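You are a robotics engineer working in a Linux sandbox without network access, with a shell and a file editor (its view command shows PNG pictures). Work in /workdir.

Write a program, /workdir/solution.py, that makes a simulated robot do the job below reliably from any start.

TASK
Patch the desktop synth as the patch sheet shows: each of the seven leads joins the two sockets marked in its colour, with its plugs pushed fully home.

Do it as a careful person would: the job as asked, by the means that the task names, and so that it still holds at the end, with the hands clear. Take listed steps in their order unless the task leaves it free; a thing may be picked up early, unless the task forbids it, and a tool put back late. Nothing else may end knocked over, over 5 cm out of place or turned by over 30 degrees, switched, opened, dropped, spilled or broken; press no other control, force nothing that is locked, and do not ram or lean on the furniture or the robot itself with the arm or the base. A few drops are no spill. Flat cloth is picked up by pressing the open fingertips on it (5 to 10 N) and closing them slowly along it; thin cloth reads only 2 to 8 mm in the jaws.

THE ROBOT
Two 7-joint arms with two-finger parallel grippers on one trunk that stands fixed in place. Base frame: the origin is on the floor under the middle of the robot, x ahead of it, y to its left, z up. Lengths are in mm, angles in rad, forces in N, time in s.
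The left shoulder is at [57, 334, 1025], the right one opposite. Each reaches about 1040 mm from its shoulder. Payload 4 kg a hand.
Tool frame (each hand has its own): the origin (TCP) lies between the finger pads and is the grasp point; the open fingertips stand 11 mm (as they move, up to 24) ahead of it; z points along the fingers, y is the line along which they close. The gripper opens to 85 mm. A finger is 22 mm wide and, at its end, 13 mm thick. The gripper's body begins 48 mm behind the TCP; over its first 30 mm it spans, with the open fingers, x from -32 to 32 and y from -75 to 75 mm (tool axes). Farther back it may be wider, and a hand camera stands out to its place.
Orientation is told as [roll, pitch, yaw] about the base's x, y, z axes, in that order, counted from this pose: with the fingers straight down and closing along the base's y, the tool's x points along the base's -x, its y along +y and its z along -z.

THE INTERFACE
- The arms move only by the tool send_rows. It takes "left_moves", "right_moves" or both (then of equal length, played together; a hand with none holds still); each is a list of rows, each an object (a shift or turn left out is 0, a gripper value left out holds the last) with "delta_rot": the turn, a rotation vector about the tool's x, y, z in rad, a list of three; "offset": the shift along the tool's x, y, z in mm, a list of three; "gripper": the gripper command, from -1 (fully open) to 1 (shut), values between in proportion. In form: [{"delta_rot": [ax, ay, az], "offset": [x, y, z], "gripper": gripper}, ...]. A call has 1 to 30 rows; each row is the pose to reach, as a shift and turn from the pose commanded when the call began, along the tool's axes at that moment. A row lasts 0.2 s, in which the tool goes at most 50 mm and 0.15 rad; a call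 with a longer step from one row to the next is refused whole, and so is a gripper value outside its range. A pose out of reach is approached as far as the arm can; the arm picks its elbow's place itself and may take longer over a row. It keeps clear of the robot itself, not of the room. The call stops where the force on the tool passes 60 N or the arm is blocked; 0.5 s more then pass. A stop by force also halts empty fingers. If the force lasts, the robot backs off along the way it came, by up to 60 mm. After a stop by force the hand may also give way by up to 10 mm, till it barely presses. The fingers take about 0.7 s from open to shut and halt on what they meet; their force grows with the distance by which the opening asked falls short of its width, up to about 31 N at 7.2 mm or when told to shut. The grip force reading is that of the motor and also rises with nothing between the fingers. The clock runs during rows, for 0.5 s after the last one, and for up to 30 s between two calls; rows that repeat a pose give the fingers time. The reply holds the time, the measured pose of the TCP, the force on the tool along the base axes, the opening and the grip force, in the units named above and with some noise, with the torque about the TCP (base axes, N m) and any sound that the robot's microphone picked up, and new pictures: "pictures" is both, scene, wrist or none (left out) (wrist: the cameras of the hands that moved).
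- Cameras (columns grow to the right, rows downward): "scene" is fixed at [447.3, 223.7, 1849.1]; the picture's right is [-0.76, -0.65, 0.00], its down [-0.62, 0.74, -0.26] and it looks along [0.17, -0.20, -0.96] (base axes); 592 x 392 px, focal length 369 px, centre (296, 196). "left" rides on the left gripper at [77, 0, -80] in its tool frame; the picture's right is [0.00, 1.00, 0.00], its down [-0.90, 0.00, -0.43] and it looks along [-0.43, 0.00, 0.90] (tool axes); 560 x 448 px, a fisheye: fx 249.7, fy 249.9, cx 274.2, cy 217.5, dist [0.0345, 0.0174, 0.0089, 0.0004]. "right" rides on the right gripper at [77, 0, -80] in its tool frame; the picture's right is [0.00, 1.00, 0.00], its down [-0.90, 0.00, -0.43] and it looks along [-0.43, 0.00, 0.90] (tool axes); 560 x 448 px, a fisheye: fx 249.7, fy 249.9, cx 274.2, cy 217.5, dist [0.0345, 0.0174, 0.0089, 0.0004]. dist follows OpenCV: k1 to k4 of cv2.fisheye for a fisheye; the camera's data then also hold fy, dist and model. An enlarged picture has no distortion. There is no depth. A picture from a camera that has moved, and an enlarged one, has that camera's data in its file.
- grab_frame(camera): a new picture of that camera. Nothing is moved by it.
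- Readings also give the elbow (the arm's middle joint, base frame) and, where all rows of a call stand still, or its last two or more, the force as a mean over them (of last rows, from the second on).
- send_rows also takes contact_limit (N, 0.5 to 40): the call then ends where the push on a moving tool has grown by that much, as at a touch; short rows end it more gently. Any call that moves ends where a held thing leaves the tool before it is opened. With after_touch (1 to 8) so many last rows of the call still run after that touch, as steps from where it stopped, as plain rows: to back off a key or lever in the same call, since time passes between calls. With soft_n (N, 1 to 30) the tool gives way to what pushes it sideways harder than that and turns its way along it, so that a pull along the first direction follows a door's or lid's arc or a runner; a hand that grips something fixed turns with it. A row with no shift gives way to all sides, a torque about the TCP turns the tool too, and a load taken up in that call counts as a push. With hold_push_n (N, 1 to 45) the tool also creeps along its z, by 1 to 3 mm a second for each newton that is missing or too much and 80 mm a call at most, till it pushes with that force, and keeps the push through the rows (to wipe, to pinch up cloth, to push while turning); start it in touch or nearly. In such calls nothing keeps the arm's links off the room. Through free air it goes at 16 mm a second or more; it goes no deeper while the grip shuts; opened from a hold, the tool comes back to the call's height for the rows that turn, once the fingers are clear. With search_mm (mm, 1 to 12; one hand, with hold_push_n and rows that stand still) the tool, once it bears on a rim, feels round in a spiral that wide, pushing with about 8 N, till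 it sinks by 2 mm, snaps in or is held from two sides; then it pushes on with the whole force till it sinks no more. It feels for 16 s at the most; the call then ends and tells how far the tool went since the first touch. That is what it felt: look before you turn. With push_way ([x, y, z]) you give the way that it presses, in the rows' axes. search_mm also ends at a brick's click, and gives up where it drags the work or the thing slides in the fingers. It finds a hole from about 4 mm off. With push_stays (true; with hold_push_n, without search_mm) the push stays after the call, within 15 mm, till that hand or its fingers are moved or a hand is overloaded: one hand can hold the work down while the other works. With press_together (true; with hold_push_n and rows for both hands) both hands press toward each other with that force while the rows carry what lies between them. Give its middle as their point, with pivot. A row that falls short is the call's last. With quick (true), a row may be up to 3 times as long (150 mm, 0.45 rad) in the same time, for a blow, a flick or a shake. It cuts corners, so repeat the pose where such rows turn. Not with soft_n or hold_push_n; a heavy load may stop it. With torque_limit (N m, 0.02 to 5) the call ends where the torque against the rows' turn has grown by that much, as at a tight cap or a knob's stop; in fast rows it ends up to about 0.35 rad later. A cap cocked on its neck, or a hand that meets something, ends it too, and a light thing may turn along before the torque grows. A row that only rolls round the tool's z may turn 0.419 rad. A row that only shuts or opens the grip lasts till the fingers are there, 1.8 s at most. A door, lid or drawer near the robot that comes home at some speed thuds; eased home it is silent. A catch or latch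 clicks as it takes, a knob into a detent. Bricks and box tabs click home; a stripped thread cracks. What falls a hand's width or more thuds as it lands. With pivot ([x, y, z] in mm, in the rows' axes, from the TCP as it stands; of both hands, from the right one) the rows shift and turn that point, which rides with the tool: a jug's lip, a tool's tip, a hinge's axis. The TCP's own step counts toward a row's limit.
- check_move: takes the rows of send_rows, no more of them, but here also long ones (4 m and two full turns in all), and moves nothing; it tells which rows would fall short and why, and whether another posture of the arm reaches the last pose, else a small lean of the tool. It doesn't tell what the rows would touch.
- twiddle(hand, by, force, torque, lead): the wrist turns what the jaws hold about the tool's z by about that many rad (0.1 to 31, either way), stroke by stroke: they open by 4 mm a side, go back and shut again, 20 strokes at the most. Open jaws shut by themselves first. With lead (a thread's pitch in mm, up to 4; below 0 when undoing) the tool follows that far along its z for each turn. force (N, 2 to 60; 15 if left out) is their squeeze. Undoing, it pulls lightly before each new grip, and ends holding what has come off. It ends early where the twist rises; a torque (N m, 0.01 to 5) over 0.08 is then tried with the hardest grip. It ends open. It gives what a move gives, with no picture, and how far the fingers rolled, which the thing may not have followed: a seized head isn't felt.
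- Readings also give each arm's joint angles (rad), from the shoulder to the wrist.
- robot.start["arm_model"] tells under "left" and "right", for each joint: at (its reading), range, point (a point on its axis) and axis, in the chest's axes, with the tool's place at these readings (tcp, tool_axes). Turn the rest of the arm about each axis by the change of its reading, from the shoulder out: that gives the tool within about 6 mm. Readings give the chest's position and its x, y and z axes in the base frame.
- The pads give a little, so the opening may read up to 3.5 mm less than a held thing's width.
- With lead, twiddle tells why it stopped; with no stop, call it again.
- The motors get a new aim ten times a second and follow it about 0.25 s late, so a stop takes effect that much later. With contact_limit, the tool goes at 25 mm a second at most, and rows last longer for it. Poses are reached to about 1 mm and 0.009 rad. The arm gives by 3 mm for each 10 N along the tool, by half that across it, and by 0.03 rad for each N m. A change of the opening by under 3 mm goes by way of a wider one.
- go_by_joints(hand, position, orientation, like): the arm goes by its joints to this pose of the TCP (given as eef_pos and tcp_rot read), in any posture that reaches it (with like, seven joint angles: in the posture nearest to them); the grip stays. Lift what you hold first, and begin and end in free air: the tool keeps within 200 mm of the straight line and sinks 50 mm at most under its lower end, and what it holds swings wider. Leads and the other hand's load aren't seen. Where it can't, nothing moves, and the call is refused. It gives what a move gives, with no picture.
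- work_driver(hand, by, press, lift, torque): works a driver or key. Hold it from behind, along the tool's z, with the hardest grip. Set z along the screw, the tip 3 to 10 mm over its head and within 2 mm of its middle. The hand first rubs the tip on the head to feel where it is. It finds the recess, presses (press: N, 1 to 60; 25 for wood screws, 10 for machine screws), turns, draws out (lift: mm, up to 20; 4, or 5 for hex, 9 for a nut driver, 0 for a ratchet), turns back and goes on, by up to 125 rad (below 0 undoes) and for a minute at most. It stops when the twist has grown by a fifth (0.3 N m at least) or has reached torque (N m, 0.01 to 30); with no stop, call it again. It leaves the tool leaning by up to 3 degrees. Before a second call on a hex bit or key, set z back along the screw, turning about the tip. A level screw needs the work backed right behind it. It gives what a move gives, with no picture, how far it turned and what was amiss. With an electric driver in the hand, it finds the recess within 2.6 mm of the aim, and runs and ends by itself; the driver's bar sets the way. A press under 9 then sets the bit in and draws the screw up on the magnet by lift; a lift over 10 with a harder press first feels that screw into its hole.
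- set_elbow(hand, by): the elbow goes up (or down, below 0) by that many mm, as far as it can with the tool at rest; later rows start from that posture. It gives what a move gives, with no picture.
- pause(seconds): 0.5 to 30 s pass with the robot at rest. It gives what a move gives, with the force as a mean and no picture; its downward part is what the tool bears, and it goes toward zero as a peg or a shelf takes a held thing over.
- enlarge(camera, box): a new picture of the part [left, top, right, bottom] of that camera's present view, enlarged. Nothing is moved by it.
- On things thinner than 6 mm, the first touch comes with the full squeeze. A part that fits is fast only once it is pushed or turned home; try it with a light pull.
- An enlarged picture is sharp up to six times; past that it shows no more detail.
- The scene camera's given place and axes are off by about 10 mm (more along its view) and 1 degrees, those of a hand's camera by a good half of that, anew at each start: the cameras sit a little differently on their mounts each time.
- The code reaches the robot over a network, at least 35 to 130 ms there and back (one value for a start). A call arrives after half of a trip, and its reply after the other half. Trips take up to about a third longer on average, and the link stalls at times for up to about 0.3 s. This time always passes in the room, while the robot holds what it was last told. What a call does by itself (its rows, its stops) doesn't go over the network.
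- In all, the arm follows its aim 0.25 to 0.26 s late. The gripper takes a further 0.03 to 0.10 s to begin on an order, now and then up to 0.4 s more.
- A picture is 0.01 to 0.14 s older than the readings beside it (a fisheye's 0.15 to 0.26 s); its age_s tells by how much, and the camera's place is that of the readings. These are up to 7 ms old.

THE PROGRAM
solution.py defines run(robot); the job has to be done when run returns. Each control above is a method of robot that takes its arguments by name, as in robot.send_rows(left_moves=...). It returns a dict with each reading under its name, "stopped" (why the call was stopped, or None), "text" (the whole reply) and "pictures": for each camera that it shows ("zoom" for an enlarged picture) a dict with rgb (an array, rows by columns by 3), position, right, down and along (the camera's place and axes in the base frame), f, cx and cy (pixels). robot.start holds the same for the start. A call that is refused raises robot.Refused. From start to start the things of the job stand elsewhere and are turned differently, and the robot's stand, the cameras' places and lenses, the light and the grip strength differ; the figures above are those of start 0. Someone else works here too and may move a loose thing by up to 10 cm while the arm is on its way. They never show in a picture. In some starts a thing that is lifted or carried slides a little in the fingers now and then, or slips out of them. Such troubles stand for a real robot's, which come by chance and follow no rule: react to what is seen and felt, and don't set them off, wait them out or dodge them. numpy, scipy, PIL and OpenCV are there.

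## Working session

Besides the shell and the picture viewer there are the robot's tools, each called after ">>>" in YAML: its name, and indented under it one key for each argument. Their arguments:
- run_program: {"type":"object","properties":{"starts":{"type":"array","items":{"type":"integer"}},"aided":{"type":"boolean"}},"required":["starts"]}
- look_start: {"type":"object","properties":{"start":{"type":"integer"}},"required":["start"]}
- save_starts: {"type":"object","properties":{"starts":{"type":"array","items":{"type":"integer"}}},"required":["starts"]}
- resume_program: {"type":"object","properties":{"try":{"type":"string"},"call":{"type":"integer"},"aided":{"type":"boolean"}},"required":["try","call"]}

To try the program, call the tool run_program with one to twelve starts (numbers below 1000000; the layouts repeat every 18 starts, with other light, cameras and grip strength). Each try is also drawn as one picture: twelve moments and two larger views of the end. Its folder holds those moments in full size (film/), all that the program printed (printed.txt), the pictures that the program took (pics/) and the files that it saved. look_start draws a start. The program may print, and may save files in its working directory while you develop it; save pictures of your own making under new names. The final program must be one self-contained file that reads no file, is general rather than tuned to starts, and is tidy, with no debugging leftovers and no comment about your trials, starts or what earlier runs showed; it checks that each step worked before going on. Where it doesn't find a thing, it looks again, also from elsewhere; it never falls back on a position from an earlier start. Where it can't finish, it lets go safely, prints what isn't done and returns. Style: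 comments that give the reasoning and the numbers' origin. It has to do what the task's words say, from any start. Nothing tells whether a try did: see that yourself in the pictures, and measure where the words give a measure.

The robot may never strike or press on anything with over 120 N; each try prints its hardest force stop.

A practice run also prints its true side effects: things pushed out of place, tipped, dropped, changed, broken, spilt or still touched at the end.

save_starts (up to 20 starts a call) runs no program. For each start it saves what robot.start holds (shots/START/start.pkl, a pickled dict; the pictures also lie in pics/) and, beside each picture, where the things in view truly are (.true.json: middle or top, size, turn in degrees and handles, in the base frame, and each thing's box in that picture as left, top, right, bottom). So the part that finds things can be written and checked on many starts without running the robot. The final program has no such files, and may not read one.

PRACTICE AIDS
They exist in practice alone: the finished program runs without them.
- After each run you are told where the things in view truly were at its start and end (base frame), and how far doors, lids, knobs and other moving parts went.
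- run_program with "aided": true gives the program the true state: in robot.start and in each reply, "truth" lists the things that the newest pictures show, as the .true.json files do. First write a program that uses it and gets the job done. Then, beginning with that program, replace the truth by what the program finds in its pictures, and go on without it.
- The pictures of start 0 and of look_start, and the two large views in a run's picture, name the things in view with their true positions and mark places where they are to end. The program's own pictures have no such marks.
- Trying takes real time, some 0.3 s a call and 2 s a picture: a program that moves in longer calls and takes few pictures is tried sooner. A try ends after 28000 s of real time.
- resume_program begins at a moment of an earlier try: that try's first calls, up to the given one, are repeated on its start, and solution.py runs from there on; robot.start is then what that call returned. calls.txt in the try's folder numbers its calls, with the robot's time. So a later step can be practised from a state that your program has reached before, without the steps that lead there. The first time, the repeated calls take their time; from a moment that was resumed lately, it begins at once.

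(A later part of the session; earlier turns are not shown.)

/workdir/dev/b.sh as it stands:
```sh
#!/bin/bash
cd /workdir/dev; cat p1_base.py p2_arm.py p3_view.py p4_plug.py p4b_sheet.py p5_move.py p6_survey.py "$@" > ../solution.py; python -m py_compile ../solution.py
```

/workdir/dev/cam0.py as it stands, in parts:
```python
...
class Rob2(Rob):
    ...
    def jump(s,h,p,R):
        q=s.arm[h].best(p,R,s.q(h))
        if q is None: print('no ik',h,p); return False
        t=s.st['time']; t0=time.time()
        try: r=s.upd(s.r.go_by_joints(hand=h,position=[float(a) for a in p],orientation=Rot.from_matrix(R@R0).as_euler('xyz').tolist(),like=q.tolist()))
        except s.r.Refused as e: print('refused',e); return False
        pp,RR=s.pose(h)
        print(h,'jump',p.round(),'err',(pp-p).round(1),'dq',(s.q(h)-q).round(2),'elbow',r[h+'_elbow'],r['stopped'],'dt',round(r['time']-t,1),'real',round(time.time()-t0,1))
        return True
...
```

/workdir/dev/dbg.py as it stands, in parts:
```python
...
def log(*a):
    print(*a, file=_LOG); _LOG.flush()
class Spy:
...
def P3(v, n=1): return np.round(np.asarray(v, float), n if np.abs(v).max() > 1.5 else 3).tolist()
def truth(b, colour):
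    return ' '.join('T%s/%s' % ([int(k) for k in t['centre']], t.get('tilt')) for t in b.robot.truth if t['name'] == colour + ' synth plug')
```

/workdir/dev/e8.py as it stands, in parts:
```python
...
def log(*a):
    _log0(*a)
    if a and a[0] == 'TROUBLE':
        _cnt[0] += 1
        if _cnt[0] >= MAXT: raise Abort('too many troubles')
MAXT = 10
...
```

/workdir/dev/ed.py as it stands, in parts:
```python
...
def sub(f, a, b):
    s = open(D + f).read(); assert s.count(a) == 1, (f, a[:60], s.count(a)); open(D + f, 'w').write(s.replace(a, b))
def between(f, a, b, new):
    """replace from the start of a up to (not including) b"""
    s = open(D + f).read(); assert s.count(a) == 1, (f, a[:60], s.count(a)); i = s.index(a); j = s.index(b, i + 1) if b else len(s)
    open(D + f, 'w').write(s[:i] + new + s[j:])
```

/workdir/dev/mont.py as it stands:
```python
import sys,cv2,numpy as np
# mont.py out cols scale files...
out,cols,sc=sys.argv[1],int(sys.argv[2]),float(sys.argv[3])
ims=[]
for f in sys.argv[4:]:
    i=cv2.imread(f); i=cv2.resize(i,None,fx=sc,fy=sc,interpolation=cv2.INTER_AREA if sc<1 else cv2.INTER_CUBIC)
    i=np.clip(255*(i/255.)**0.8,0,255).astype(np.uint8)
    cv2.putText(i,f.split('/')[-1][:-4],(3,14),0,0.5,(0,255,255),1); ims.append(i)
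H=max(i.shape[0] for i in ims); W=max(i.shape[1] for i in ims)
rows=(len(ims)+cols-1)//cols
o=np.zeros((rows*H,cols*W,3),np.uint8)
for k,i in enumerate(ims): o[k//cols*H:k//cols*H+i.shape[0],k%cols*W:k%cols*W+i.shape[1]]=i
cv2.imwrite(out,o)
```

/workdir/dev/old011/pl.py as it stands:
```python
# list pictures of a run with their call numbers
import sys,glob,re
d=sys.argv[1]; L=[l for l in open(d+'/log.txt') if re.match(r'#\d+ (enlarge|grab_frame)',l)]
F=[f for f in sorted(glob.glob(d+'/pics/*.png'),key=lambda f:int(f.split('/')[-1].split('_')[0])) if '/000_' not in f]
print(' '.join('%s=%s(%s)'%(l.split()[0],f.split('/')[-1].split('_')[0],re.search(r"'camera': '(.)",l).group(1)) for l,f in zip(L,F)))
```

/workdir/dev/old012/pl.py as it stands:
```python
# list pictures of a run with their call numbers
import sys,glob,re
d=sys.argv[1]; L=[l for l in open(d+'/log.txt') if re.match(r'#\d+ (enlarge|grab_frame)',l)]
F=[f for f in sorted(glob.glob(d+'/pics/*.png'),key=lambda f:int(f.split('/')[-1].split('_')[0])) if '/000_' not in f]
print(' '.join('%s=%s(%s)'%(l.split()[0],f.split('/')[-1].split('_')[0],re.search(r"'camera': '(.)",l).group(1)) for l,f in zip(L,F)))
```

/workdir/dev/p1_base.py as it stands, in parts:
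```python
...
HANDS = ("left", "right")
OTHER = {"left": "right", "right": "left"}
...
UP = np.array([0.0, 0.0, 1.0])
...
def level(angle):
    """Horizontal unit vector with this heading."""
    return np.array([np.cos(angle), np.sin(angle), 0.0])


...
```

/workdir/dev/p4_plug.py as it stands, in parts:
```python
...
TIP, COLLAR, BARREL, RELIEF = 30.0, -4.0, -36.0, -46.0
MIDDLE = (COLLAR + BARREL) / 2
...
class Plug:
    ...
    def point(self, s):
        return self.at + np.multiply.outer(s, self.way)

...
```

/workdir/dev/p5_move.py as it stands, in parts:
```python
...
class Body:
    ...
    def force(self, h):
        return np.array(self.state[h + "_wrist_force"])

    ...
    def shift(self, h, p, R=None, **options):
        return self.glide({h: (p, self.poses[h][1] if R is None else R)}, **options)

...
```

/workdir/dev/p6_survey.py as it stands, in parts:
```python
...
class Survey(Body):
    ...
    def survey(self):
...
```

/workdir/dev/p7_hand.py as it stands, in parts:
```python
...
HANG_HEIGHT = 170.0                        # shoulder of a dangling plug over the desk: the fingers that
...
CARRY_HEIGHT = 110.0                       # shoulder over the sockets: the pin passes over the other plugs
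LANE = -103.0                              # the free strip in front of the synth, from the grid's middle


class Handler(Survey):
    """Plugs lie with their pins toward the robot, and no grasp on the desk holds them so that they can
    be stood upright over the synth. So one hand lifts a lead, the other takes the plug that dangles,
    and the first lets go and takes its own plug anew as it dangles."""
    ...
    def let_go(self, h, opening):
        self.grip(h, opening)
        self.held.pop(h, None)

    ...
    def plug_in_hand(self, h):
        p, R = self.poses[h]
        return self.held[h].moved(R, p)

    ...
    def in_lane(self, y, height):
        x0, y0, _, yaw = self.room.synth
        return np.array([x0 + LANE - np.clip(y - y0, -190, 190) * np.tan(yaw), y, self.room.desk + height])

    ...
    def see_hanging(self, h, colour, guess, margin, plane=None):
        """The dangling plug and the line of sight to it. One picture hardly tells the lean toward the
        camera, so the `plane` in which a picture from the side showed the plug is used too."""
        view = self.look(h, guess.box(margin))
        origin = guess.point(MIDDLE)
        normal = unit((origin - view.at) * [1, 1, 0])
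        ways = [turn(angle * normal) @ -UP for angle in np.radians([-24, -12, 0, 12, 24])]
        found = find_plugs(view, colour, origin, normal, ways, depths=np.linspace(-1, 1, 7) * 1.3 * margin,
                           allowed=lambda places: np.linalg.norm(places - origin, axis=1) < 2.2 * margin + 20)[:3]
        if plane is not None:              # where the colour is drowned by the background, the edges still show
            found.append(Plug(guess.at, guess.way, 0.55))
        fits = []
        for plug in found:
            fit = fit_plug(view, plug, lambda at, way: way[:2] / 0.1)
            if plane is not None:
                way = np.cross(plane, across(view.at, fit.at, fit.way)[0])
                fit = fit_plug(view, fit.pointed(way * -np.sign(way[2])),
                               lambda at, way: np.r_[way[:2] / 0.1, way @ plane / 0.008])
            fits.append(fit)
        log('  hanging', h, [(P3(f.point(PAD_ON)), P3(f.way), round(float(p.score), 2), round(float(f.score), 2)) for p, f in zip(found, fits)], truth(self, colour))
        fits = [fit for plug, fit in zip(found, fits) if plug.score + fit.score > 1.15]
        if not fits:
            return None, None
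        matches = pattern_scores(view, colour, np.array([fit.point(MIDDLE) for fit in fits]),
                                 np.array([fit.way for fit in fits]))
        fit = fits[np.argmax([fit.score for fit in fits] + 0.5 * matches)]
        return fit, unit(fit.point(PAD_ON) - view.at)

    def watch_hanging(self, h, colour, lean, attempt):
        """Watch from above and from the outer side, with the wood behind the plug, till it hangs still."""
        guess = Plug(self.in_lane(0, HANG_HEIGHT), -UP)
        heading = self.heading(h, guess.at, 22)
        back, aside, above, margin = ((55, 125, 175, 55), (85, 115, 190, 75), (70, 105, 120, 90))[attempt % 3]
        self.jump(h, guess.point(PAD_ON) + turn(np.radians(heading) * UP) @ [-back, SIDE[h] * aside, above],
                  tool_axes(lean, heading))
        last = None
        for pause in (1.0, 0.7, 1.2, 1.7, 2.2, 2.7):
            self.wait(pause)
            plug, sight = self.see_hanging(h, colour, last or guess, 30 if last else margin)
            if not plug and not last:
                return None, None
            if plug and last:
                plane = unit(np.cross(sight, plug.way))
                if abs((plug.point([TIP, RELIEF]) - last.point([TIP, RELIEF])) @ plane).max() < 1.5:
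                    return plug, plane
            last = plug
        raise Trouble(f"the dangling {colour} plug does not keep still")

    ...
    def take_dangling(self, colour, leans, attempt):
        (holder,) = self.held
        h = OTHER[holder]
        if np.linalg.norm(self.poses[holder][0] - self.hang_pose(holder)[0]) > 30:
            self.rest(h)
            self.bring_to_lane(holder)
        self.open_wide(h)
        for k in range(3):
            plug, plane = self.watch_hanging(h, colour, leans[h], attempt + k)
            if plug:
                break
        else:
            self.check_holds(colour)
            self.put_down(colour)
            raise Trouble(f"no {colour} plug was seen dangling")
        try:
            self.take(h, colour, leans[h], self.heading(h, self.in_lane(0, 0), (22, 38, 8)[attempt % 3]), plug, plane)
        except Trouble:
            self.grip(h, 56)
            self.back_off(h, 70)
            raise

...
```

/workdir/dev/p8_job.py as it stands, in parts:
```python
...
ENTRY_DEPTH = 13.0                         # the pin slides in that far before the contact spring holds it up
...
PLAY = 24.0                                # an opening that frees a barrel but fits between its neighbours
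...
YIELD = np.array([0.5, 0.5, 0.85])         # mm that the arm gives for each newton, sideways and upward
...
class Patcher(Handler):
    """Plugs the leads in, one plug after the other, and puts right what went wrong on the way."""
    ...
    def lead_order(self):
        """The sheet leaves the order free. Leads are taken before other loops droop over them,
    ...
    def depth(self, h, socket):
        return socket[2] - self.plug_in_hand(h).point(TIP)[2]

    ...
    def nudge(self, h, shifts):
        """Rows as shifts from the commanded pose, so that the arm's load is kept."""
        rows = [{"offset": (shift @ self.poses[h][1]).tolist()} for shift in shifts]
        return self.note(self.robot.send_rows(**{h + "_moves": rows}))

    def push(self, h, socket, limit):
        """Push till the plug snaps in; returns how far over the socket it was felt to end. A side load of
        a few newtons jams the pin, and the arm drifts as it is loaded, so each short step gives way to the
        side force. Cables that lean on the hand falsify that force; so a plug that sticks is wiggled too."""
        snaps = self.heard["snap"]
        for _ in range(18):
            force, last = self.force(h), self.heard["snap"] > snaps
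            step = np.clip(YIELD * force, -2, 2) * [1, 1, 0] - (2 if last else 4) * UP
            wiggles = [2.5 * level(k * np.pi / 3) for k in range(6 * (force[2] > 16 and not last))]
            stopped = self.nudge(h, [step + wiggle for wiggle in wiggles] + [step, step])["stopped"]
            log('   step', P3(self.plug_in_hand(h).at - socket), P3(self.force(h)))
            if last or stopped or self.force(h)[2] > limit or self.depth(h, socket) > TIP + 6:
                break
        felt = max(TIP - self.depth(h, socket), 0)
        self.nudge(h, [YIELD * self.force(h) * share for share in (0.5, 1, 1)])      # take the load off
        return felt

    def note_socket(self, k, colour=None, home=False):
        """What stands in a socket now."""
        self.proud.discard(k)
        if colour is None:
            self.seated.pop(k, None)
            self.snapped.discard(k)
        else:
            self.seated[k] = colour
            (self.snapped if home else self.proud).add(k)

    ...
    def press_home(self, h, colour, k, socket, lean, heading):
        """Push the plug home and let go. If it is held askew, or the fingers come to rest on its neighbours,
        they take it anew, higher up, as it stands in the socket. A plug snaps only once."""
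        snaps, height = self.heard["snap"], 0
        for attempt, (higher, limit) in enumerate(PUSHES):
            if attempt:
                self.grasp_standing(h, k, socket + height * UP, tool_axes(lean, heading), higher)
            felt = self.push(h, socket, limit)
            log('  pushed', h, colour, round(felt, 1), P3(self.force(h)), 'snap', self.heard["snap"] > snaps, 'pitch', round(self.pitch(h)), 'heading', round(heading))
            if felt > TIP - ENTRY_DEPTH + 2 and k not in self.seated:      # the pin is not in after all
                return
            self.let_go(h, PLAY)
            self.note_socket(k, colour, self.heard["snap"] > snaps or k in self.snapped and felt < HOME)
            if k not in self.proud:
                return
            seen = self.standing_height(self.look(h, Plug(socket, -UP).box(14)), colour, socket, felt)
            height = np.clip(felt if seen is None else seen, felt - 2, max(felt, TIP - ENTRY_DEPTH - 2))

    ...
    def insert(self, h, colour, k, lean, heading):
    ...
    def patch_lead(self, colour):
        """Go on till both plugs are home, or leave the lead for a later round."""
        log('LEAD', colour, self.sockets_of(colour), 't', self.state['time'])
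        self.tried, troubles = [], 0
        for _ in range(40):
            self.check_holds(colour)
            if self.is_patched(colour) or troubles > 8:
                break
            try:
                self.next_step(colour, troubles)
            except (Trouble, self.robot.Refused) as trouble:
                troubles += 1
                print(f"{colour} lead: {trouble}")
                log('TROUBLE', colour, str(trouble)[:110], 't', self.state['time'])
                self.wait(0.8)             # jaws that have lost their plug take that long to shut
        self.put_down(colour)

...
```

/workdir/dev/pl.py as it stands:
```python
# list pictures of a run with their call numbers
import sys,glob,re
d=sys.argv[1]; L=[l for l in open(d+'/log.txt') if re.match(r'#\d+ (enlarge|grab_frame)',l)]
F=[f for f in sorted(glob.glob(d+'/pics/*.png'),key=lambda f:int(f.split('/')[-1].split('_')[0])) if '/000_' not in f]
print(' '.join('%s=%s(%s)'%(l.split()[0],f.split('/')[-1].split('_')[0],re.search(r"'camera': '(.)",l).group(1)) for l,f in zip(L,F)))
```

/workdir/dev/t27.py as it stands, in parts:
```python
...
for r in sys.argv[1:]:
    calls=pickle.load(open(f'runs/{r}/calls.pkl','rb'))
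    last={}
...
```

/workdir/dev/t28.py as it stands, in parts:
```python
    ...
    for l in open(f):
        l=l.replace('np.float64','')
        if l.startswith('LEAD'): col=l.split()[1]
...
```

```bash
cd /workdir; mkdir -p dev/old016; cp dev/p*.py dev/old016/; cat dev/ed.py; cat > /tmp/e.py <<'E'
import sys; sys.path.insert(0,'/workdir/dev')
from ed import *
f='/workdir/dev/p7_hand.py'
sub(f,'''LANE = -103.0                              # the free strip in front of the synth, from the grid's middle
''','''LANE = -103.0                              # the free strip in front of the synth, from the grid's middle
# Looks for a dangling plug, as (mm above its usual place, the TCP's place from there: back, aside and up,
# mm searched around it). A cable that is twisted into a loop hangs shorter.
LOOKOUTS = ((0, 55, 125, 175, 55), (90, 55, 125, 175, 65), (0, 85, 115, 190, 75),
            (140, 70, 135, 150, 65), (0, 70, 105, 120, 90), (70, 85, 115, 190, 75))
''')
sub(f,'''        fits = [fit for plug, fit in zip(found, fits) if plug.score + fit.score > 1.15]
''','''        fits = [fit for plug, fit in zip(found, fits)
                if plug.score + fit.score > 1.15 and np.linalg.norm(fit.point(MIDDLE) - origin) < 1.5 * margin + 25]
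''')
sub(f,'''        guess = Plug(self.in_lane(0, HANG_HEIGHT), -UP)
        heading = self.heading(h, guess.at, 22)
        back, aside, above, margin = ((55, 125, 175, 55), (85, 115, 190, 75), (70, 105, 120, 90))[attempt % 3]
''','''        higher, back, aside, above, margin = LOOKOUTS[attempt % len(LOOKOUTS)]
        guess = Plug(self.in_lane(0, HANG_HEIGHT + higher), -UP)
        heading = self.heading(h, guess.at, 22)
''')
sub(f,'''        for k in range(3):
            plug, plane''','''        for k in range(len(LOOKOUTS)):
            plug, plane''')
f='/workdir/dev/p8_job.py'
between(f,'''    def push(self, h, socket, limit):''','''    def note_socket(''','''    def push_step(self, h, down, wiggled=False):
        """A side load of a few newtons jams the pin, and the arm drifts as it is loaded,
        so each step gives way to the side force. Returns how far the hand got."""
        step, height = np.clip(YIELD * self.force(h), -2, 2) * [1, 1, 0] - down * UP, self.poses[h][0][2]
        wiggles = [2.5 * level(k * np.pi / 3) for k in range(6 * wiggled)]
        self.nudge(h, [step + wiggle for wiggle in wiggles] + [step, step])
        log('   step', P3(self.poses[h][0]), P3(self.force(h)), truth(self, self.colour) if hasattr(self, 'colour') else '')
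        return height - self.poses[h][0][2]

    def push(self, h, socket, limit):
        """Push till the plug snaps in; returns how far over the socket it was felt to end.
        Cables that lean on the hand falsify the side force; so a plug that sticks is wiggled too."""
        snaps = self.heard["snap"]
        for _ in range(18):
            self.push_step(h, 4, self.force(h)[2] > 16)
            if (self.heard["snap"] > snaps or self.state["stopped"]
                    or self.force(h)[2] > limit or self.depth(h, socket) > TIP + 6):
                break
        for _ in range(3 * (self.heard["snap"] > snaps)):      # the snap comes up to 2 mm before the end
            if self.push_step(h, 2.5) < 0.5 or self.force(h)[2] > limit + 7:
                break
        return max(TIP - self.depth(h, socket), 0)

    def unload(self, h, most=60):
        self.nudge(h, [YIELD * np.clip(self.force(h), -most, most) * share for share in (0.5, 1, 1)])

''')
sub(f,'''            if felt > TIP - ENTRY_DEPTH + 2 and k not in self.seated:      # the pin is not in after all
                return
            self.let_go(h, PLAY)
''','''            if felt > TIP - ENTRY_DEPTH + 2 and k not in self.seated:      # the pin is not in after all
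                return self.unload(h)
            self.unload(h, 6)              # no more: a cable under the hand would lift it, and the plug with it
            self.let_go(h, PLAY)
            if self.force(h)[2] > 3:
                self.unload(h)
''')
sub(f,'''        self.tried, troubles = [], 0
''','''        self.tried, troubles = [], 0
        self.colour = colour  # log
''')
E
python /tmp/e.py; grep -n "def push" -A3 dev/p8_job.py | head -30; cat dev/b.sh; sed -n 1,60p dev/e10.py
```

```text
D = '/workdir/dev/'
def sub(f, a, b):
    s = open(D + f).read(); assert s.count(a) == 1, (f, a[:60], s.count(a)); open(D + f, 'w').write(s.replace(a, b))
def between(f, a, b, new):
    """replace from the start of a up to (not including) b"""
    s = open(D + f).read(); assert s.count(a) == 1, (f, a[:60], s.count(a)); i = s.index(a); j = s.index(b, i + 1) if b else len(s)
    open(D + f, 'w').write(s[:i] + new + s[j:])
166:    def push(self, h, socket, limit):
167-        """Push till the plug snaps in; returns how far over the socket it was felt to end. A side load of
168-        a few newtons jams the pin, and the arm drifts as it is loaded, so each short step gives way to the
169-        side force. Cables that lean on the hand falsify that force; so a plug that sticks is wiggled too."""
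#!/bin/bash
cd /workdir/dev; cat p1_base.py p2_arm.py p3_view.py p4_plug.py p4b_sheet.py p5_move.py p6_survey.py "$@" > ../solution.py; python -m py_compile ../solution.py
class Abort(Exception): pass
def experiment(self, h, colour, k, socket, lean, heading):
    ahead = level(np.radians(heading)); F = turn(np.radians(heading) * UP)
    def show(tag, r):
        log('X', tag, 'pos', P3((self.plug_in_hand(h).at - socket) @ F), 'F', P3(self.force(h) @ F), 'T', P3(np.array(self.state[h + '_torque']) @ F), 'tilt', P3(self.plug_in_hand(h).way @ F), r.get('heard', ''), (r['stopped'] or '')[:30], 't', r['time'])
    def rows(vs):
        R = self.poses[h][1]
        return {h + '_moves': [{'offset': (np.asarray(v) @ R).tolist()} for v in vs]}
    def line(d, step=3.0): return np.linspace(0, d, int(d / step) + 2)[1:]
    def steps(null):
        extra = 0
        for i in range(22):
            f = self.force(h) * [1, 1, 0]
            r = self.note(self.robot.send_rows(**rows([-2.5 * UP + null * np.clip(f * 0.4, -1.5, 1.5)] * 2)))
            show('step', r)
            extra += extra > 0 or 'snap' in r.get('heard', '')
            if self.force(h)[2] > 27 or extra > 1: break
    def plain(limit, slant=0.0, **o):
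        rest = TIP - self.depth(h, socket)
        r = self.note(self.robot.send_rows(**rows([-s * UP - slant * max(s - 4, 0) * ahead for s in line(rest + limit)]), contact_limit=limit, **o))
        show('end', r); log('    ', r['text'].split('\n')[-1][:200])
    def hold(n, **o):
        r = self.note(self.robot.send_rows(**rows([np.zeros(3)] * 14), hold_push_n=n, push_way=(-UP @ self.poses[h][1]).tolist(), **o))
        show('end', r); log('    ', r['text'].split('\n')[-1][:200])
    trials = [('steps null', 0, lambda: steps(1)), ('soft2 18', 0, lambda: plain(18, soft_n=2)), ('plain 18', 0, lambda: plain(18)),
              ('slant 18', 0, lambda: plain(18, 0.2)), ('soft1 18 off', 3, lambda: plain(18, soft_n=1)), ('plain 18 off', 3, lambda: plain(18)),
              ('hold soft', 0, lambda: hold(20, soft_n=2)), ('soft2 26', -3, lambda: plain(26, soft_n=2)), ('steps', 0, lambda: steps(0))]
    for name, off, f in trials:
        log('TRIAL', name, h, 'pitch', round(self.pitch(h)))
        show('in', {'stopped': None, 'time': 0})
        if off: show('off', self.shift(h, self.poses[h][0] + off * ahead))
        try: f()
        except self.robot.Refused as e: log('refused', e)
        self.look(h, self.plug_in_hand(h).box(12)); log('X truth', truth(self, colour))
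        show('out', self.sink(h, -self.depth(h, socket) - 25, 3.0, 40))
        self.shift(h, *self.holding(h, socket + 60 * UP, heading), contact_limit=8)
        view = self.look(h, np.vstack([self.plug_in_hand(h).box(12), corners(socket, 40, 70, 0)]))
        self.measure_in_hand(h, colour, view)
        if not self.enter(h, socket, heading): log('no entry'); break
    raise Abort()
Patcher.press_home = experiment
Patcher.check_synth = lambda self: None
def run(robot):
    spy = Spy(robot); b = Patcher(spy)
    try:
        b.survey(); b.patch_lead('yellow')
    except Abort: pass
    except Exception: log(_tb.format_exc())Traceback (most recent call last):
  File "/tmp/e.py", line 4, in <module>
    sub(f,'''LANE = -103.0                              # the free strip in front of the synth, from the grid's middle
    ~~~^^^^^^^^^^^^^^^^^^^^^^^^^^^^^^^^^^^^^^^^^^^^^^^^^^^^^^^^^^^^^^^^^^^^^^^^^^^^^^^^^^^^^^^^^^^^^^^^^^^^^^^^^^^^^^^
    ''','''LANE = -103.0                              # the free strip in front of the synth, from the grid's middle
    ^^^^^^^^^^^^^^^^^^^^^^^^^^^^^^^^^^^^^^^^^^^^^^^^^^^^^^^^^^^^^^^^^^^^^^^^^^^^^^^^^^^^^^^^^^^^^^^^^^^^^^^^^^^^^^^^
    ...<3 lines>...
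                (140, 70, 135, 150, 65), (0, 70, 105, 120, 90), (70, 85, 115, 190, 75))
                ^^^^^^^^^^^^^^^^^^^^^^^^^^^^^^^^^^^^^^^^^^^^^^^^^^^^^^^^^^^^^^^^^^^^^^^
    ''')
    ^^^^
  File "/workdir/dev/ed.py", line 3, in sub
    s = open(D + f).read(); assert s.count(a) == 1, (f, a[:60], s.count(a)); open(D + f, 'w').write(s.replace(a, b))
        ~~~~^^^^^^^
FileNotFoundError: [Errno 2] No such file or directory: '/workdir/dev//workdir/dev/p7_hand.py'
```

```bash
cd /workdir; sed -i "s#'/workdir/dev/p#'p#" /tmp/e.py; python /tmp/e.py; cat > dev/e11.py <<'E'
class Abort(Exception): pass
_log0 = log; _cnt = [0]
def log(*a):
    _log0(*a)
    if a and a[0] == 'TROUBLE':
        _cnt[0] += 1
        if _cnt[0] >= 7: raise Abort('too many troubles')
_take = Patcher.take; _watch = Patcher.watch_hanging
def pics(self, tag, hs=HANDS):
    log('PICS', tag)
    for h in hs: self.robot.grab_frame(camera=h)
    log('  T', truth(self, self.colour))
def watch(self, h, colour, lean, attempt):
    try: return _watch(self, h, colour, lean, attempt)
    finally: pics(self, 'watch', [h])
def take(self, h, colour, lean, heading, plug, plane):
    _take(self, h, colour, lean, heading, plug, plane)
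    high = self.plug_in_hand(h).at[2] - self.room.desk - HANG_HEIGHT
    log('TAKEN high', round(high))
    if high > 35:
        pics(self, 'taken')
        p, R = self.poses[h]
        goal = p + self.in_lane(0, HANG_HEIGHT + 8) - self.plug_in_hand(h).at
        for limit in (3, 6, 10, 15):
            r = self.shift(h, goal, contact_limit=limit)
            log('STRETCH', limit, P3(self.poses[h][0] - goal), P3(self.force(h)), P3(self.force(OTHER[h])), (r['stopped'] or '')[:50])
            pics(self, 'stretch')
            if not r['stopped']: break
            self.shift(h, self.poses[h][0] + 12 * UP)
Patcher.take = take; Patcher.watch_hanging = watch
def run(robot):
    spy = Spy(robot); b = Patcher(spy)
    white = [t['centre'] for t in robot.start['truth'] if t['name'] == 'white synth lead'][0]
    colours = ['white'] if abs(white[1] + 326) < 8 else ['white', 'green'] if abs(white[1] + 353) < 8 else ['yellow', 'green']
    try:
        b.survey(); log('ORDER', b.lead_order())
        for c in colours: b.patch_lead(c)
    except Abort: pass
    except Exception: log(_tb.format_exc())
    _pk.dump(spy.calls, open('calls.pkl', 'wb'))
    print(b.seated, _cnt)
E
dev/b.sh p7_hand.py p8_job.py dbg.py e11.py
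```

```text
(no output)
```

>>> run_program:
  starts: [183,193,188]
  aided: true

```text
start 183: the program ran to its end; ended at 377 s after 200 calls; force stops 0; side effects: none; picture: runs/018_start183/film.png
truly, at the start (base frame, mm): red synth lead middle [725.0, 284.0, 743.0]; red synth plug middle [632.0, 248.0, 747.0], turned -101.0 degrees; red synth plug middle [625.0, 291.0, 747.0], turned 112.0 degrees; yellow synth lead middle [581.0, -10.0, 743.0]; yellow synth plug middle [548.0, 84.0, 747.0], turned 172.0 degrees; yellow synth plug middle [592.0, 89.0, 747.0], turned 66.0 degrees; white synth lead middle [716.0, -326.0, 747.0]; white synth plug middle [628.0, -363.0, 747.0], turned -67.0 degrees; white synth plug middle [623.0, -322.0, 749.0], turned -74.0 degrees; green synth lead middle [654.0, -250.0, 744.0]; green synth plug middle [571.0, -237.0, 747.0], turned -102.0 degrees; green synth plug middle [572.0, -193.0, 747.0], turned 95.0 degrees; blue synth lead middle [755.0, 350.0, 743.0]; blue synth plug middle [658.0, 373.0, 747.0], turned -136.0 degrees; blue synth plug middle [677.0, 412.0, 747.0], turned 82.0 degrees; orange synth lead middle [674.0, -441.0, 743.0]
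truly, at the end (base frame, mm): red synth lead middle [725.0, 284.0, 743.0]; red synth plug middle [632.0, 248.0, 747.0], turned -101.0 degrees; red synth plug middle [625.0, 291.0, 747.0], turned 112.0 degrees; yellow synth lead middle [581.0, -10.0, 743.0]; yellow synth plug middle [548.0, 84.0, 747.0], turned 172.0 degrees; yellow synth plug middle [592.0, 89.0, 747.0], turned 66.0 degrees; white synth lead middle [723.0, -40.0, 896.0]; white synth plug middle [687.0, -76.0, 803.0], turned -24.0 degrees; white synth plug middle [729.0, 6.0, 803.0], turned 39.0 degrees; green synth lead middle [654.0, -250.0, 744.0]; green synth plug middle [571.0, -237.0, 747.0], turned -102.0 degrees; green synth plug middle [572.0, -193.0, 747.0], turned 95.0 degrees; blue synth lead middle [755.0, 350.0, 743.0]; blue synth plug middle [658.0, 373.0, 747.0], turned -136.0 degrees; blue synth plug middle [677.0, 412.0, 747.0], turned 82.0 degrees; orange synth lead middle [674.0, -441.0, 743.0]
white lead: the right fingers met something beside the white plug
white lead: the right fingers met something beside the white plug
white lead: the right fingers met something beside the white plug
white lead: the right fingers met something beside the white plug
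white lead: the right fingers met something beside the white plug
white lead: the right fingers met something beside the white plug
{2: 'white', 12: 'white'} [6]

start 193: the program ran to its end; ended at 497 s after 281 calls; force stops 0; side effects: none; picture: runs/018_start193/film.png
truly, at the start (base frame, mm): red synth lead middle [676.0, 163.0, 743.0]; red synth plug middle [576.0, 157.0, 747.0], turned -119.0 degrees; red synth plug middle [583.0, 201.0, 747.0], turned 94.0 degrees; yellow synth lead middle [603.0, -248.0, 754.0]; yellow synth plug middle [576.0, -195.0, 747.0], turned 104.0 degrees; yellow synth plug middle [620.0, -192.0, 747.0], turned 54.0 degrees; white synth lead middle [817.0, -449.0, 743.0]; white synth plug middle [722.0, -480.0, 747.0], turned -119.0 degrees; white synth plug middle [717.0, -436.0, 747.0], turned 135.0 degrees; green synth lead middle [649.0, -318.0, 745.0]; green synth plug middle [576.0, -301.0, 747.0], turned -97.0 degrees; green synth plug middle [575.0, -257.0, 747.0], turned 92.0 degrees; blue synth lead middle [786.0, 298.0, 743.0]; blue synth plug middle [701.0, 245.0, 747.0], turned -91.0 degrees; blue synth plug middle [687.0, 286.0, 747.0], turned 127.0 degrees; orange synth lead middle [696.0, -499.0, 743.0]
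truly, at the end (base frame, mm): red synth lead middle [676.0, 163.0, 743.0]; red synth plug middle [576.0, 157.0, 747.0], turned -119.0 degrees; red synth plug middle [583.0, 201.0, 747.0], turned 94.0 degrees; yellow synth lead middle [736.0, -114.0, 846.0]; yellow synth plug middle [698.0, -131.0, 803.0], turned 82.0 degrees; yellow synth plug middle [738.0, -48.0, 803.0], turned 2.0 degrees; white synth lead middle [817.0, -449.0, 743.0]; white synth plug middle [722.0, -480.0, 747.0], turned -119.0 degrees; white synth plug middle [717.0, -436.0, 747.0], turned 135.0 degrees; green synth lead middle [732.0, -69.0, 869.0]; green synth plug middle [695.0, -91.0, 803.0], turned 167.0 degrees; green synth plug middle [743.0, -128.0, 803.0], turned 178.0 degrees; blue synth lead middle [786.0, 298.0, 743.0]; blue synth plug middle [701.0, 245.0, 747.0], turned -91.0 degrees; blue synth plug middle [687.0, 286.0, 747.0], turned 127.0 degrees; orange synth lead middle [696.0, -499.0, 743.0]
yellow lead: the yellow plug has slid in the left jaws
yellow lead: two pictures of the dangling yellow plug disagree
green lead: the right fingers met something beside the green plug
{1: 'yellow', 11: 'yellow', 10: 'green', 3: 'green'} [3]

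start 188: the program ran to its end; ended at 398 s after 190 calls; force stops 0; side effects: none; picture: runs/018_start188/film.png
truly, at the start (base frame, mm): red synth lead middle [748.0, 287.0, 743.0]; red synth plug middle [652.0, 260.0, 747.0], turned -107.0 degrees; red synth plug middle [650.0, 304.0, 747.0], turned 106.0 degrees; yellow synth lead middle [559.0, -24.0, 743.0]; yellow synth plug middle [556.0, 76.0, 747.0], turned 154.0 degrees; yellow synth plug middle [599.0, 68.0, 747.0], turned 48.0 degrees; white synth lead middle [689.0, -353.0, 745.0]; white synth plug middle [598.0, -395.0, 747.0], turned 103.0 degrees; white synth plug middle [589.0, -358.0, 747.0], turned 97.0 degrees; green synth lead middle [665.0, -322.0, 743.0]; green synth plug middle [566.0, -303.0, 747.0], turned -121.0 degrees; green synth plug middle [584.0, -263.0, 747.0], turned 85.0 degrees; blue synth lead middle [777.0, 442.0, 743.0]; blue synth plug middle [689.0, 395.0, 747.0], turned -95.0 degrees; blue synth plug middle [677.0, 438.0, 747.0], turned 123.0 degrees; orange synth lead middle [771.0, -476.0, 743.0]
truly, at the end (base frame, mm): red synth lead middle [748.0, 287.0, 743.0]; red synth plug middle [652.0, 260.0, 747.0], turned -107.0 degrees; red synth plug middle [650.0, 304.0, 747.0], turned 106.0 degrees; yellow synth lead middle [559.0, -24.0, 743.0]; yellow synth plug middle [556.0, 76.0, 747.0], turned 154.0 degrees; yellow synth plug middle [599.0, 68.0, 747.0], turned 48.0 degrees; white synth lead middle [721.0, -39.0, 853.0]; white synth plug middle [668.0, -61.0, 803.0], turned 100.0 degrees; white synth plug middle [714.0, 19.0, 803.0], turned -56.0 degrees; green synth lead middle [725.0, 23.0, 863.0]; green synth plug middle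 [714.0, -21.0, 803.0], turned 98.0 degrees; green synth plug middle [668.0, 19.0, 803.0], turned -58.0 degrees; blue synth lead middle [777.0, 442.0, 743.0]; blue synth plug middle [689.0, 395.0, 747.0], turned -95.0 degrees; blue synth plug middle [677.0, 438.0, 747.0], turned 123.0 degrees; orange synth lead middle [771.0, -476.0, 743.0]
{2: 'white', 12: 'white', 10: 'green', 3: 'green'} [0]
```

```bash
cd /workdir; awk '/^LEAD white/{f=1} f' runs/018_start183/log.txt | sed 's/ q\[[^]]*\] e\[[^]]*\]//g; s/np.float64//g; s/send_rows/rows/; s/go_by_joints/joints/' | grep -E "grasp|stopped|TROUBLE|TAKEN|STRETCH|PICS|  T |hanging|w1[34]" | cut -c1-170 | head -70; python dev/pl.py runs/018_start183 | tr '\n' ' ' | cut -c1-2500
```

```text
   grasp [636.9, -357.7, 766.2] right 0 [0.003, 0.001, 0.674, 0.004, 0.0, 0.023, 0.0, 0.0]
   grasp [636.9, -357.7, 766.2] right 180 [0.103, 0.001, 0.674, 0.004, 0.45, 0.023, 0.0, 0.0]
   grasp [630.1, -322.6, 766.2] right 0 [0.204, 0.139, 0.85, 0.017, 0.0, 0.237, 0.0, 0.0]
   grasp [630.1, -322.6, 766.2] right 180 [0.061, 0.0, 0.85, 0.017, 0.45, 0.237, 0.0, 0.0]
#48 rows t=113.5 {'contact_limit': 8} | r [638.0, -357.1, 775.0] F[-1.0, 0.0, 1.2] w36.3 stopped in row 1 (right hand): the force on the tool changed by as much as was as
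TROUBLE white the right fingers met something beside the white plug t 119.3
   grasp [636.5, -357.8, 766.2] right 0 [0.0, 0.0, 0.6, 0.0, 0.0, 0.02, 0.0, 3.0]
   grasp [636.5, -357.8, 766.2] right 180 [0.1, 0.0, 0.6, 0.0, 0.45, 0.02, 0.0, 3.0]
   grasp [633.6, -323.4, 766.2] right 0 [0.224, 0.158, 1.446, 0.021, 0.0, 0.25, 0.0, 0.0]
   grasp [633.6, -323.4, 766.2] right 180 [0.059, 0.0, 1.446, 0.021, 0.45, 0.25, 0.0, 0.0]
#61 rows t=136.9 {'contact_limit': 8} | r [636.3, -325.0, 776.3] F[0.0, 1.4, 1.7] w36.0 stopped in row 1 (right hand): the force on the tool changed by as much as was ask
TROUBLE white the right fingers met something beside the white plug t 142.8
   grasp [637.0, -358.1, 766.2] right 0 [0.0, 0.0, 0.77, 0.0, 0.0, 0.02, 0.0, 3.0]
   grasp [637.0, -358.1, 766.2] right 180 [0.1, 0.0, 0.77, 0.0, 0.45, 0.02, 0.0, 3.0]
   grasp [633.0, -324.4, 766.2] right 0 [0.2, 0.14, 1.51, 0.02, 0.0, 0.24, 0.0, 3.0]
   grasp [633.0, -324.4, 766.2] right 180 [0.06, 0.0, 1.51, 0.02, 0.45, 0.24, 0.0, 3.0]
#75 rows t=159.7 {'contact_limit': 8} | r [638.1, -356.7, 775.3] F[0.4, -0.9, 0.0] w36.0 stopped in row 1 (right hand): the force on the tool changed by as much as was as
TROUBLE white the right fingers met something beside the white plug t 165.4
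   grasp [636.6, -358.0, 766.2] right 0 [0.0, 0.0, 0.6, 0.0, 0.0, 0.02, 0.0, 6.0]
   grasp [636.6, -358.0, 766.2] right 180 [0.1, 0.0, 0.6, 0.0, 0.45, 0.02, 0.0, 6.0]
   grasp [632.4, -323.6, 766.2] right 0 [0.22, 0.16, 1.42, 0.02, 0.0, 0.25, 0.0, 3.0]
   grasp [632.4, -323.6, 766.2] right 180 [0.06, 0.0, 1.42, 0.02, 0.45, 0.25, 0.0, 3.0]
#89 rows t=184.8 {'contact_limit': 8} | r [629.7, -323.1, 772.1] F[-0.7, 0.3, -0.1] w36.0 stopped in row 1 (right hand): the force on the tool changed by as much as was a
TROUBLE white the right fingers met something beside the white plug t 190.8
   grasp [637.8, -360.2, 766.2] right 0 [0.0, 0.0, 0.32, 0.01, 0.0, 0.02, 0.0, 6.0]
   grasp [637.8, -360.2, 766.2] right 180 [0.1, 0.0, 0.32, 0.01, 0.45, 0.02, 0.0, 6.0]
   grasp [633.7, -324.3, 766.2] right 0 [0.23, 0.16, 1.46, 0.02, 0.0, 0.26, 0.0, 6.0]
   grasp [633.7, -324.3, 766.2] right 180 [0.06, 0.0, 1.46, 0.02, 0.45, 0.26, 0.0, 6.0]
#103 rows t=208.0 {'contact_limit': 8} | r [637.3, -357.9, 773.5] F[-0.3, -1.1, 1.0] w36.4 stopped in row 1 (right hand): the force on the tool changed by as much as was 
TROUBLE white the right fingers met something beside the white plug t 213.9
   grasp [637.8, -360.4, 766.2] right 0 [0.0, 0.0, 0.27, 0.0, 0.0, 0.02, 0.0, 9.0]
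   grasp [637.8, -360.4, 766.2] right 180 [0.1, 0.0, 0.27, 0.0, 0.45, 0.02, 0.0, 9.0]
   grasp [629.6, -321.9, 766.2] right 0 [0.25, 0.17, 0.22, 0.02, 0.0, 0.27, 0.0, 6.0]
   grasp [629.6, -321.9, 766.2] right 180 [0.06, 0.0, 0.22, 0.02, 0.45, 0.27, 0.0, 6.0]
#117 rows t=230.5 {'contact_limit': 8} | r [635.1, -325.3, 774.6] F[-0.3, 0.0, -0.3] w35.8 stopped in row 1 (right hand): the force on the tool changed by as much as was 
TROUBLE white the right fingers met something beside the white plug t 236.4
   grasp [638.4, -360.0, 766.2] right 0 [0.0, 0.0, 0.2, 0.01, 0.0, 0.02, 0.0, 9.0]
   grasp [638.4, -360.0, 766.2] right 180 [0.1, 0.0, 0.2, 0.01, 0.45, 0.02, 0.0, 9.0]
   grasp [635.4, -321.2, 766.2] right 0 [0.27, 0.2, 0.51, 0.03, 0.0, 0.28, 0.0, 9.0]
   grasp [635.4, -321.2, 766.2] right 180 [0.06, 0.0, 0.51, 0.03, 0.45, 0.28, 0.0, 9.0]
#131 rows t=252.9  | r [638.3, -358.3, 765.8] F[-0.4, 0.4, -0.9] w13.5
#132 rows t=258.3 {'contact_limit': 5} | r [643.5, -358.2, 888.9] F[-0.2, 0.4, 0.4] w13.5
#133 rows t=261.4  | r [593.2, -392.0, 1090.7] F[-0.4, 0.5, -0.4] w13.5
#134 rows t=265.3  | r [577.4, -85.3, 1160.3] F[-0.1, -0.1, -0.3] w13.5
  hanging left [([612.2, -1.1, 949.7], [0.089, -0.092, -0.992], 0.97, 0.82), ([732.4, -250.7, 386.6], [0.157, 0.442, -0.883], 0.6, 0.56), ([607.2, -79.8, 959.8], [0.272, 
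  hanging left [([612.2, -2.7, 948.3], [0.089, -0.083, -0.993], 0.97, 0.89), ([663.2, 52.6, 989.3], [0.115, -0.27, -0.956], 0.61, 0.37), ([606.5, -44.2, 987.0], [0.322, 0
PICS watch
  T T[577, -85, 1139]/60 T[615, -6, 928]/6
  hanging left [([613.0, -4.5, 947.4], [0.092, -0.063, -0.994], 0.81, 0.91), ([667.7, 25.5, 979.9], [0.071, -0.268, -0.961], 0.5, 0.53), ([495.8, 92.9, 1041.5], [0.094, -
  hanging left [([667.3, -22.7, 943.7], [0.106, 0.167, -0.98], 0.53, 0.38), ([589.9, -851.0, 702.9], [0.093, -0.015, -0.996], 0.46, 0.12), ([679.6, 32.3, 978.0], [0.105, 
  hanging left [([668.0, -23.8, 946.0], [0.106, 0.171, -0.98], 0.52, 0.31), ([602.8, 9.8, 887.0], [0.095, 0.94, -0.329], 0.51, 0.59), ([530.8, -77.8, 906.8], [0.097, -0.0
#147 rows t=285.9  | l [608.0, 4.7, 960.0] F[-0.1, -0.2, -0.4] w13.7
TAKEN high 9
#148 rows t=289.1  | l [582.3, 77.9, 1145.7] F[-0.3, 0.7, 0.2] w13.7 | r [588.9, -19.6, 969.9] F[0.2, -0.1, 0.3] w13.5
  hanging right [([599.0, 22.6, 950.6], [-0.007, -0.045, -0.999], 0.9, 0.93), ([905.3, 329.4, 417.4], [0.397, -0.189, -0.898], 0.53, 0.73), ([592.9, 78.3, 993.0], [-0.209
  hanging right [([595.1, 21.3, 951.8], [-0.024, 0.048, -0.999], 0.93, 1.0), ([598.1, 56.8, 984.0], [0.125, -0.003, -0.992], 0.44, 0.43)] T[595, 22, 930]/2 T[581, 82, 110
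  hanging right [([595.0, 22.3, 949.0], [-0.02, -0.056, -0.998], 0.91, 0.72), ([597.7, 61.3, 980.0], [0.131, 0.009, -0.991], 0.4, 0.33)] T[595, 22, 930]/2 T[581, 82, 1109
PICS watch
  T T[595, 22, 930]/2 T[581, 82, 1109]/25
  hanging right [([594.7, 20.8, 951.2], [-0.029, 0.031, -0.999], 1.0, 0.93), ([3147.3, 16674.8, -13139.9], [-0.022, -0.001, -1.0], 0.62, 0.0), ([594.7, 20.8, 951.2], [-0.
  hanging right [([577.2, -29.9, 983.2], [-0.037, 0.341, -0.939], 0.58, 0.48), ([618.1, -26.2, 957.4], [-0.026, 0.149, -0.988], 0.55, 0.56), ([594.5, 22.0, 950.8], [-0.02
#163 rows t=309.4  | r [591.8, 10.8, 961.4] F[0.2, 0.5, 0.3] w14.2
TAKEN high 12
#164 rows t=311.8  | l [599.2, 27.4, 978.5] F[-0.4, 0.8, 0.1] w13.7 | r [603.0, -112.0, 974.7] F[1.0, -0.3, 0.3] w14.2
#165 rows t=317.7 {'contact_limit': 5} | l [719.3, 9.7, 946.7] F[-0.3, -0.7, 0.3] w13.7 | r [706.3, -119.5, 946.0] F[0.4, -0.2, 0.3] w14.2
#167 rows t=322.2 {'contact_limit': 8} | l [722.1, 14.6, 874.0] F[0.2, 0.0, -0.4] w13.7
#168 rows t=323.0  | l [720.7, 14.7, 872.5] F[-0.1, 0.1, 0.4] w13.7
#169 rows t=325.2 {'contact_limit': 7} | l [721.3, 13.4, 856.7] F[-2.4, 0.9, 4.1] w13.7
#170 rows t=326.2  | l [720.8, 13.6, 850.8] F[1.3, -0.9, 2.3] w13.7
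#171 rows t=327.2  | l [721.1, 13.9, 850.0] F[-1.8, 0.3, 5.8] w13.7
#4=007(r) #6=009(r) #7=010(r) #9=013(r) #11=016(r) #13=018(r) #16=022(l) #17=023(l) #19=026(l) #21=028(l) #23=031(l) #26=035(r) #28=038(r) #29=039(r) #31=041(r) #32=042(r) #35=046(l) #37=049(l) #40=053(r) #42=056(r) #45=059(r) #54=070(r) #56=073(r) #59=076(r) #67=086(r) #69=089(r) #72=092(r) #81=103(r) #83=105(r) #86=108(r) #95=119(r) #97=121(r) #100=125(r) #109=135(r) #111=137(r) #114=140(r) #123=151(r) #125=153(r) #128=156(r) #137=167(l) #139=169(l) #140=170(l) #142=172(l) #144=175(l) #146=177(l) #153=185(r) #155=187(r) #157=189(r) #158=190(r) #160=192(r) #162=194(r) #166=199(l) #184=219(r) 
```

```bash
cd /workdir; P=runs/018_start183/pics; python dev/mont.py v/a.png 4 0.6 $P/056_*.png $P/059_*.png $P/076_*.png $P/092_*.png $P/108_*.png $P/125_*.png $P/140_*.png $P/156_*.png; ls $P | head -80 | tr '\n' ' '
```

```text
000_left.json 000_left.png 000_right.json 000_right.png 000_scene.json 000_scene.png 007_zoom.json 007_zoom.png 009_zoom.json 009_zoom.png 010_right.json 010_right.png 013_zoom.json 013_zoom.png 016_zoom.json 016_zoom.png 018_zoom.json 018_zoom.png 022_zoom.json 022_zoom.png 023_left.json 023_left.png 026_zoom.json 026_zoom.png 028_zoom.json 028_zoom.png 031_zoom.json 031_zoom.png 035_zoom.json 035_zoom.png 038_right.json 038_right.png 039_zoom.json 039_zoom.png 041_right.json 041_right.png 042_zoom.json 042_zoom.png 046_zoom.json 046_zoom.png 049_zoom.json 049_zoom.png 053_zoom.json 053_zoom.png 056_zoom.json 056_zoom.png 059_zoom.json 059_zoom.png 070_zoom.json 070_zoom.png 073_zoom.json 073_zoom.png 076_zoom.json 076_zoom.png 086_zoom.json 086_zoom.png 089_zoom.json 089_zoom.png 092_zoom.json 092_zoom.png 103_zoom.json 103_zoom.png 105_zoom.json 105_zoom.png 108_zoom.json 108_zoom.png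 119_zoom.json 119_zoom.png 121_zoom.json 121_zoom.png 125_zoom.json 125_zoom.png 135_zoom.json 135_zoom.png 137_zoom.json 137_zoom.png 140_zoom.json 140_zoom.png 151_zoom.json 151_zoom.png 
```

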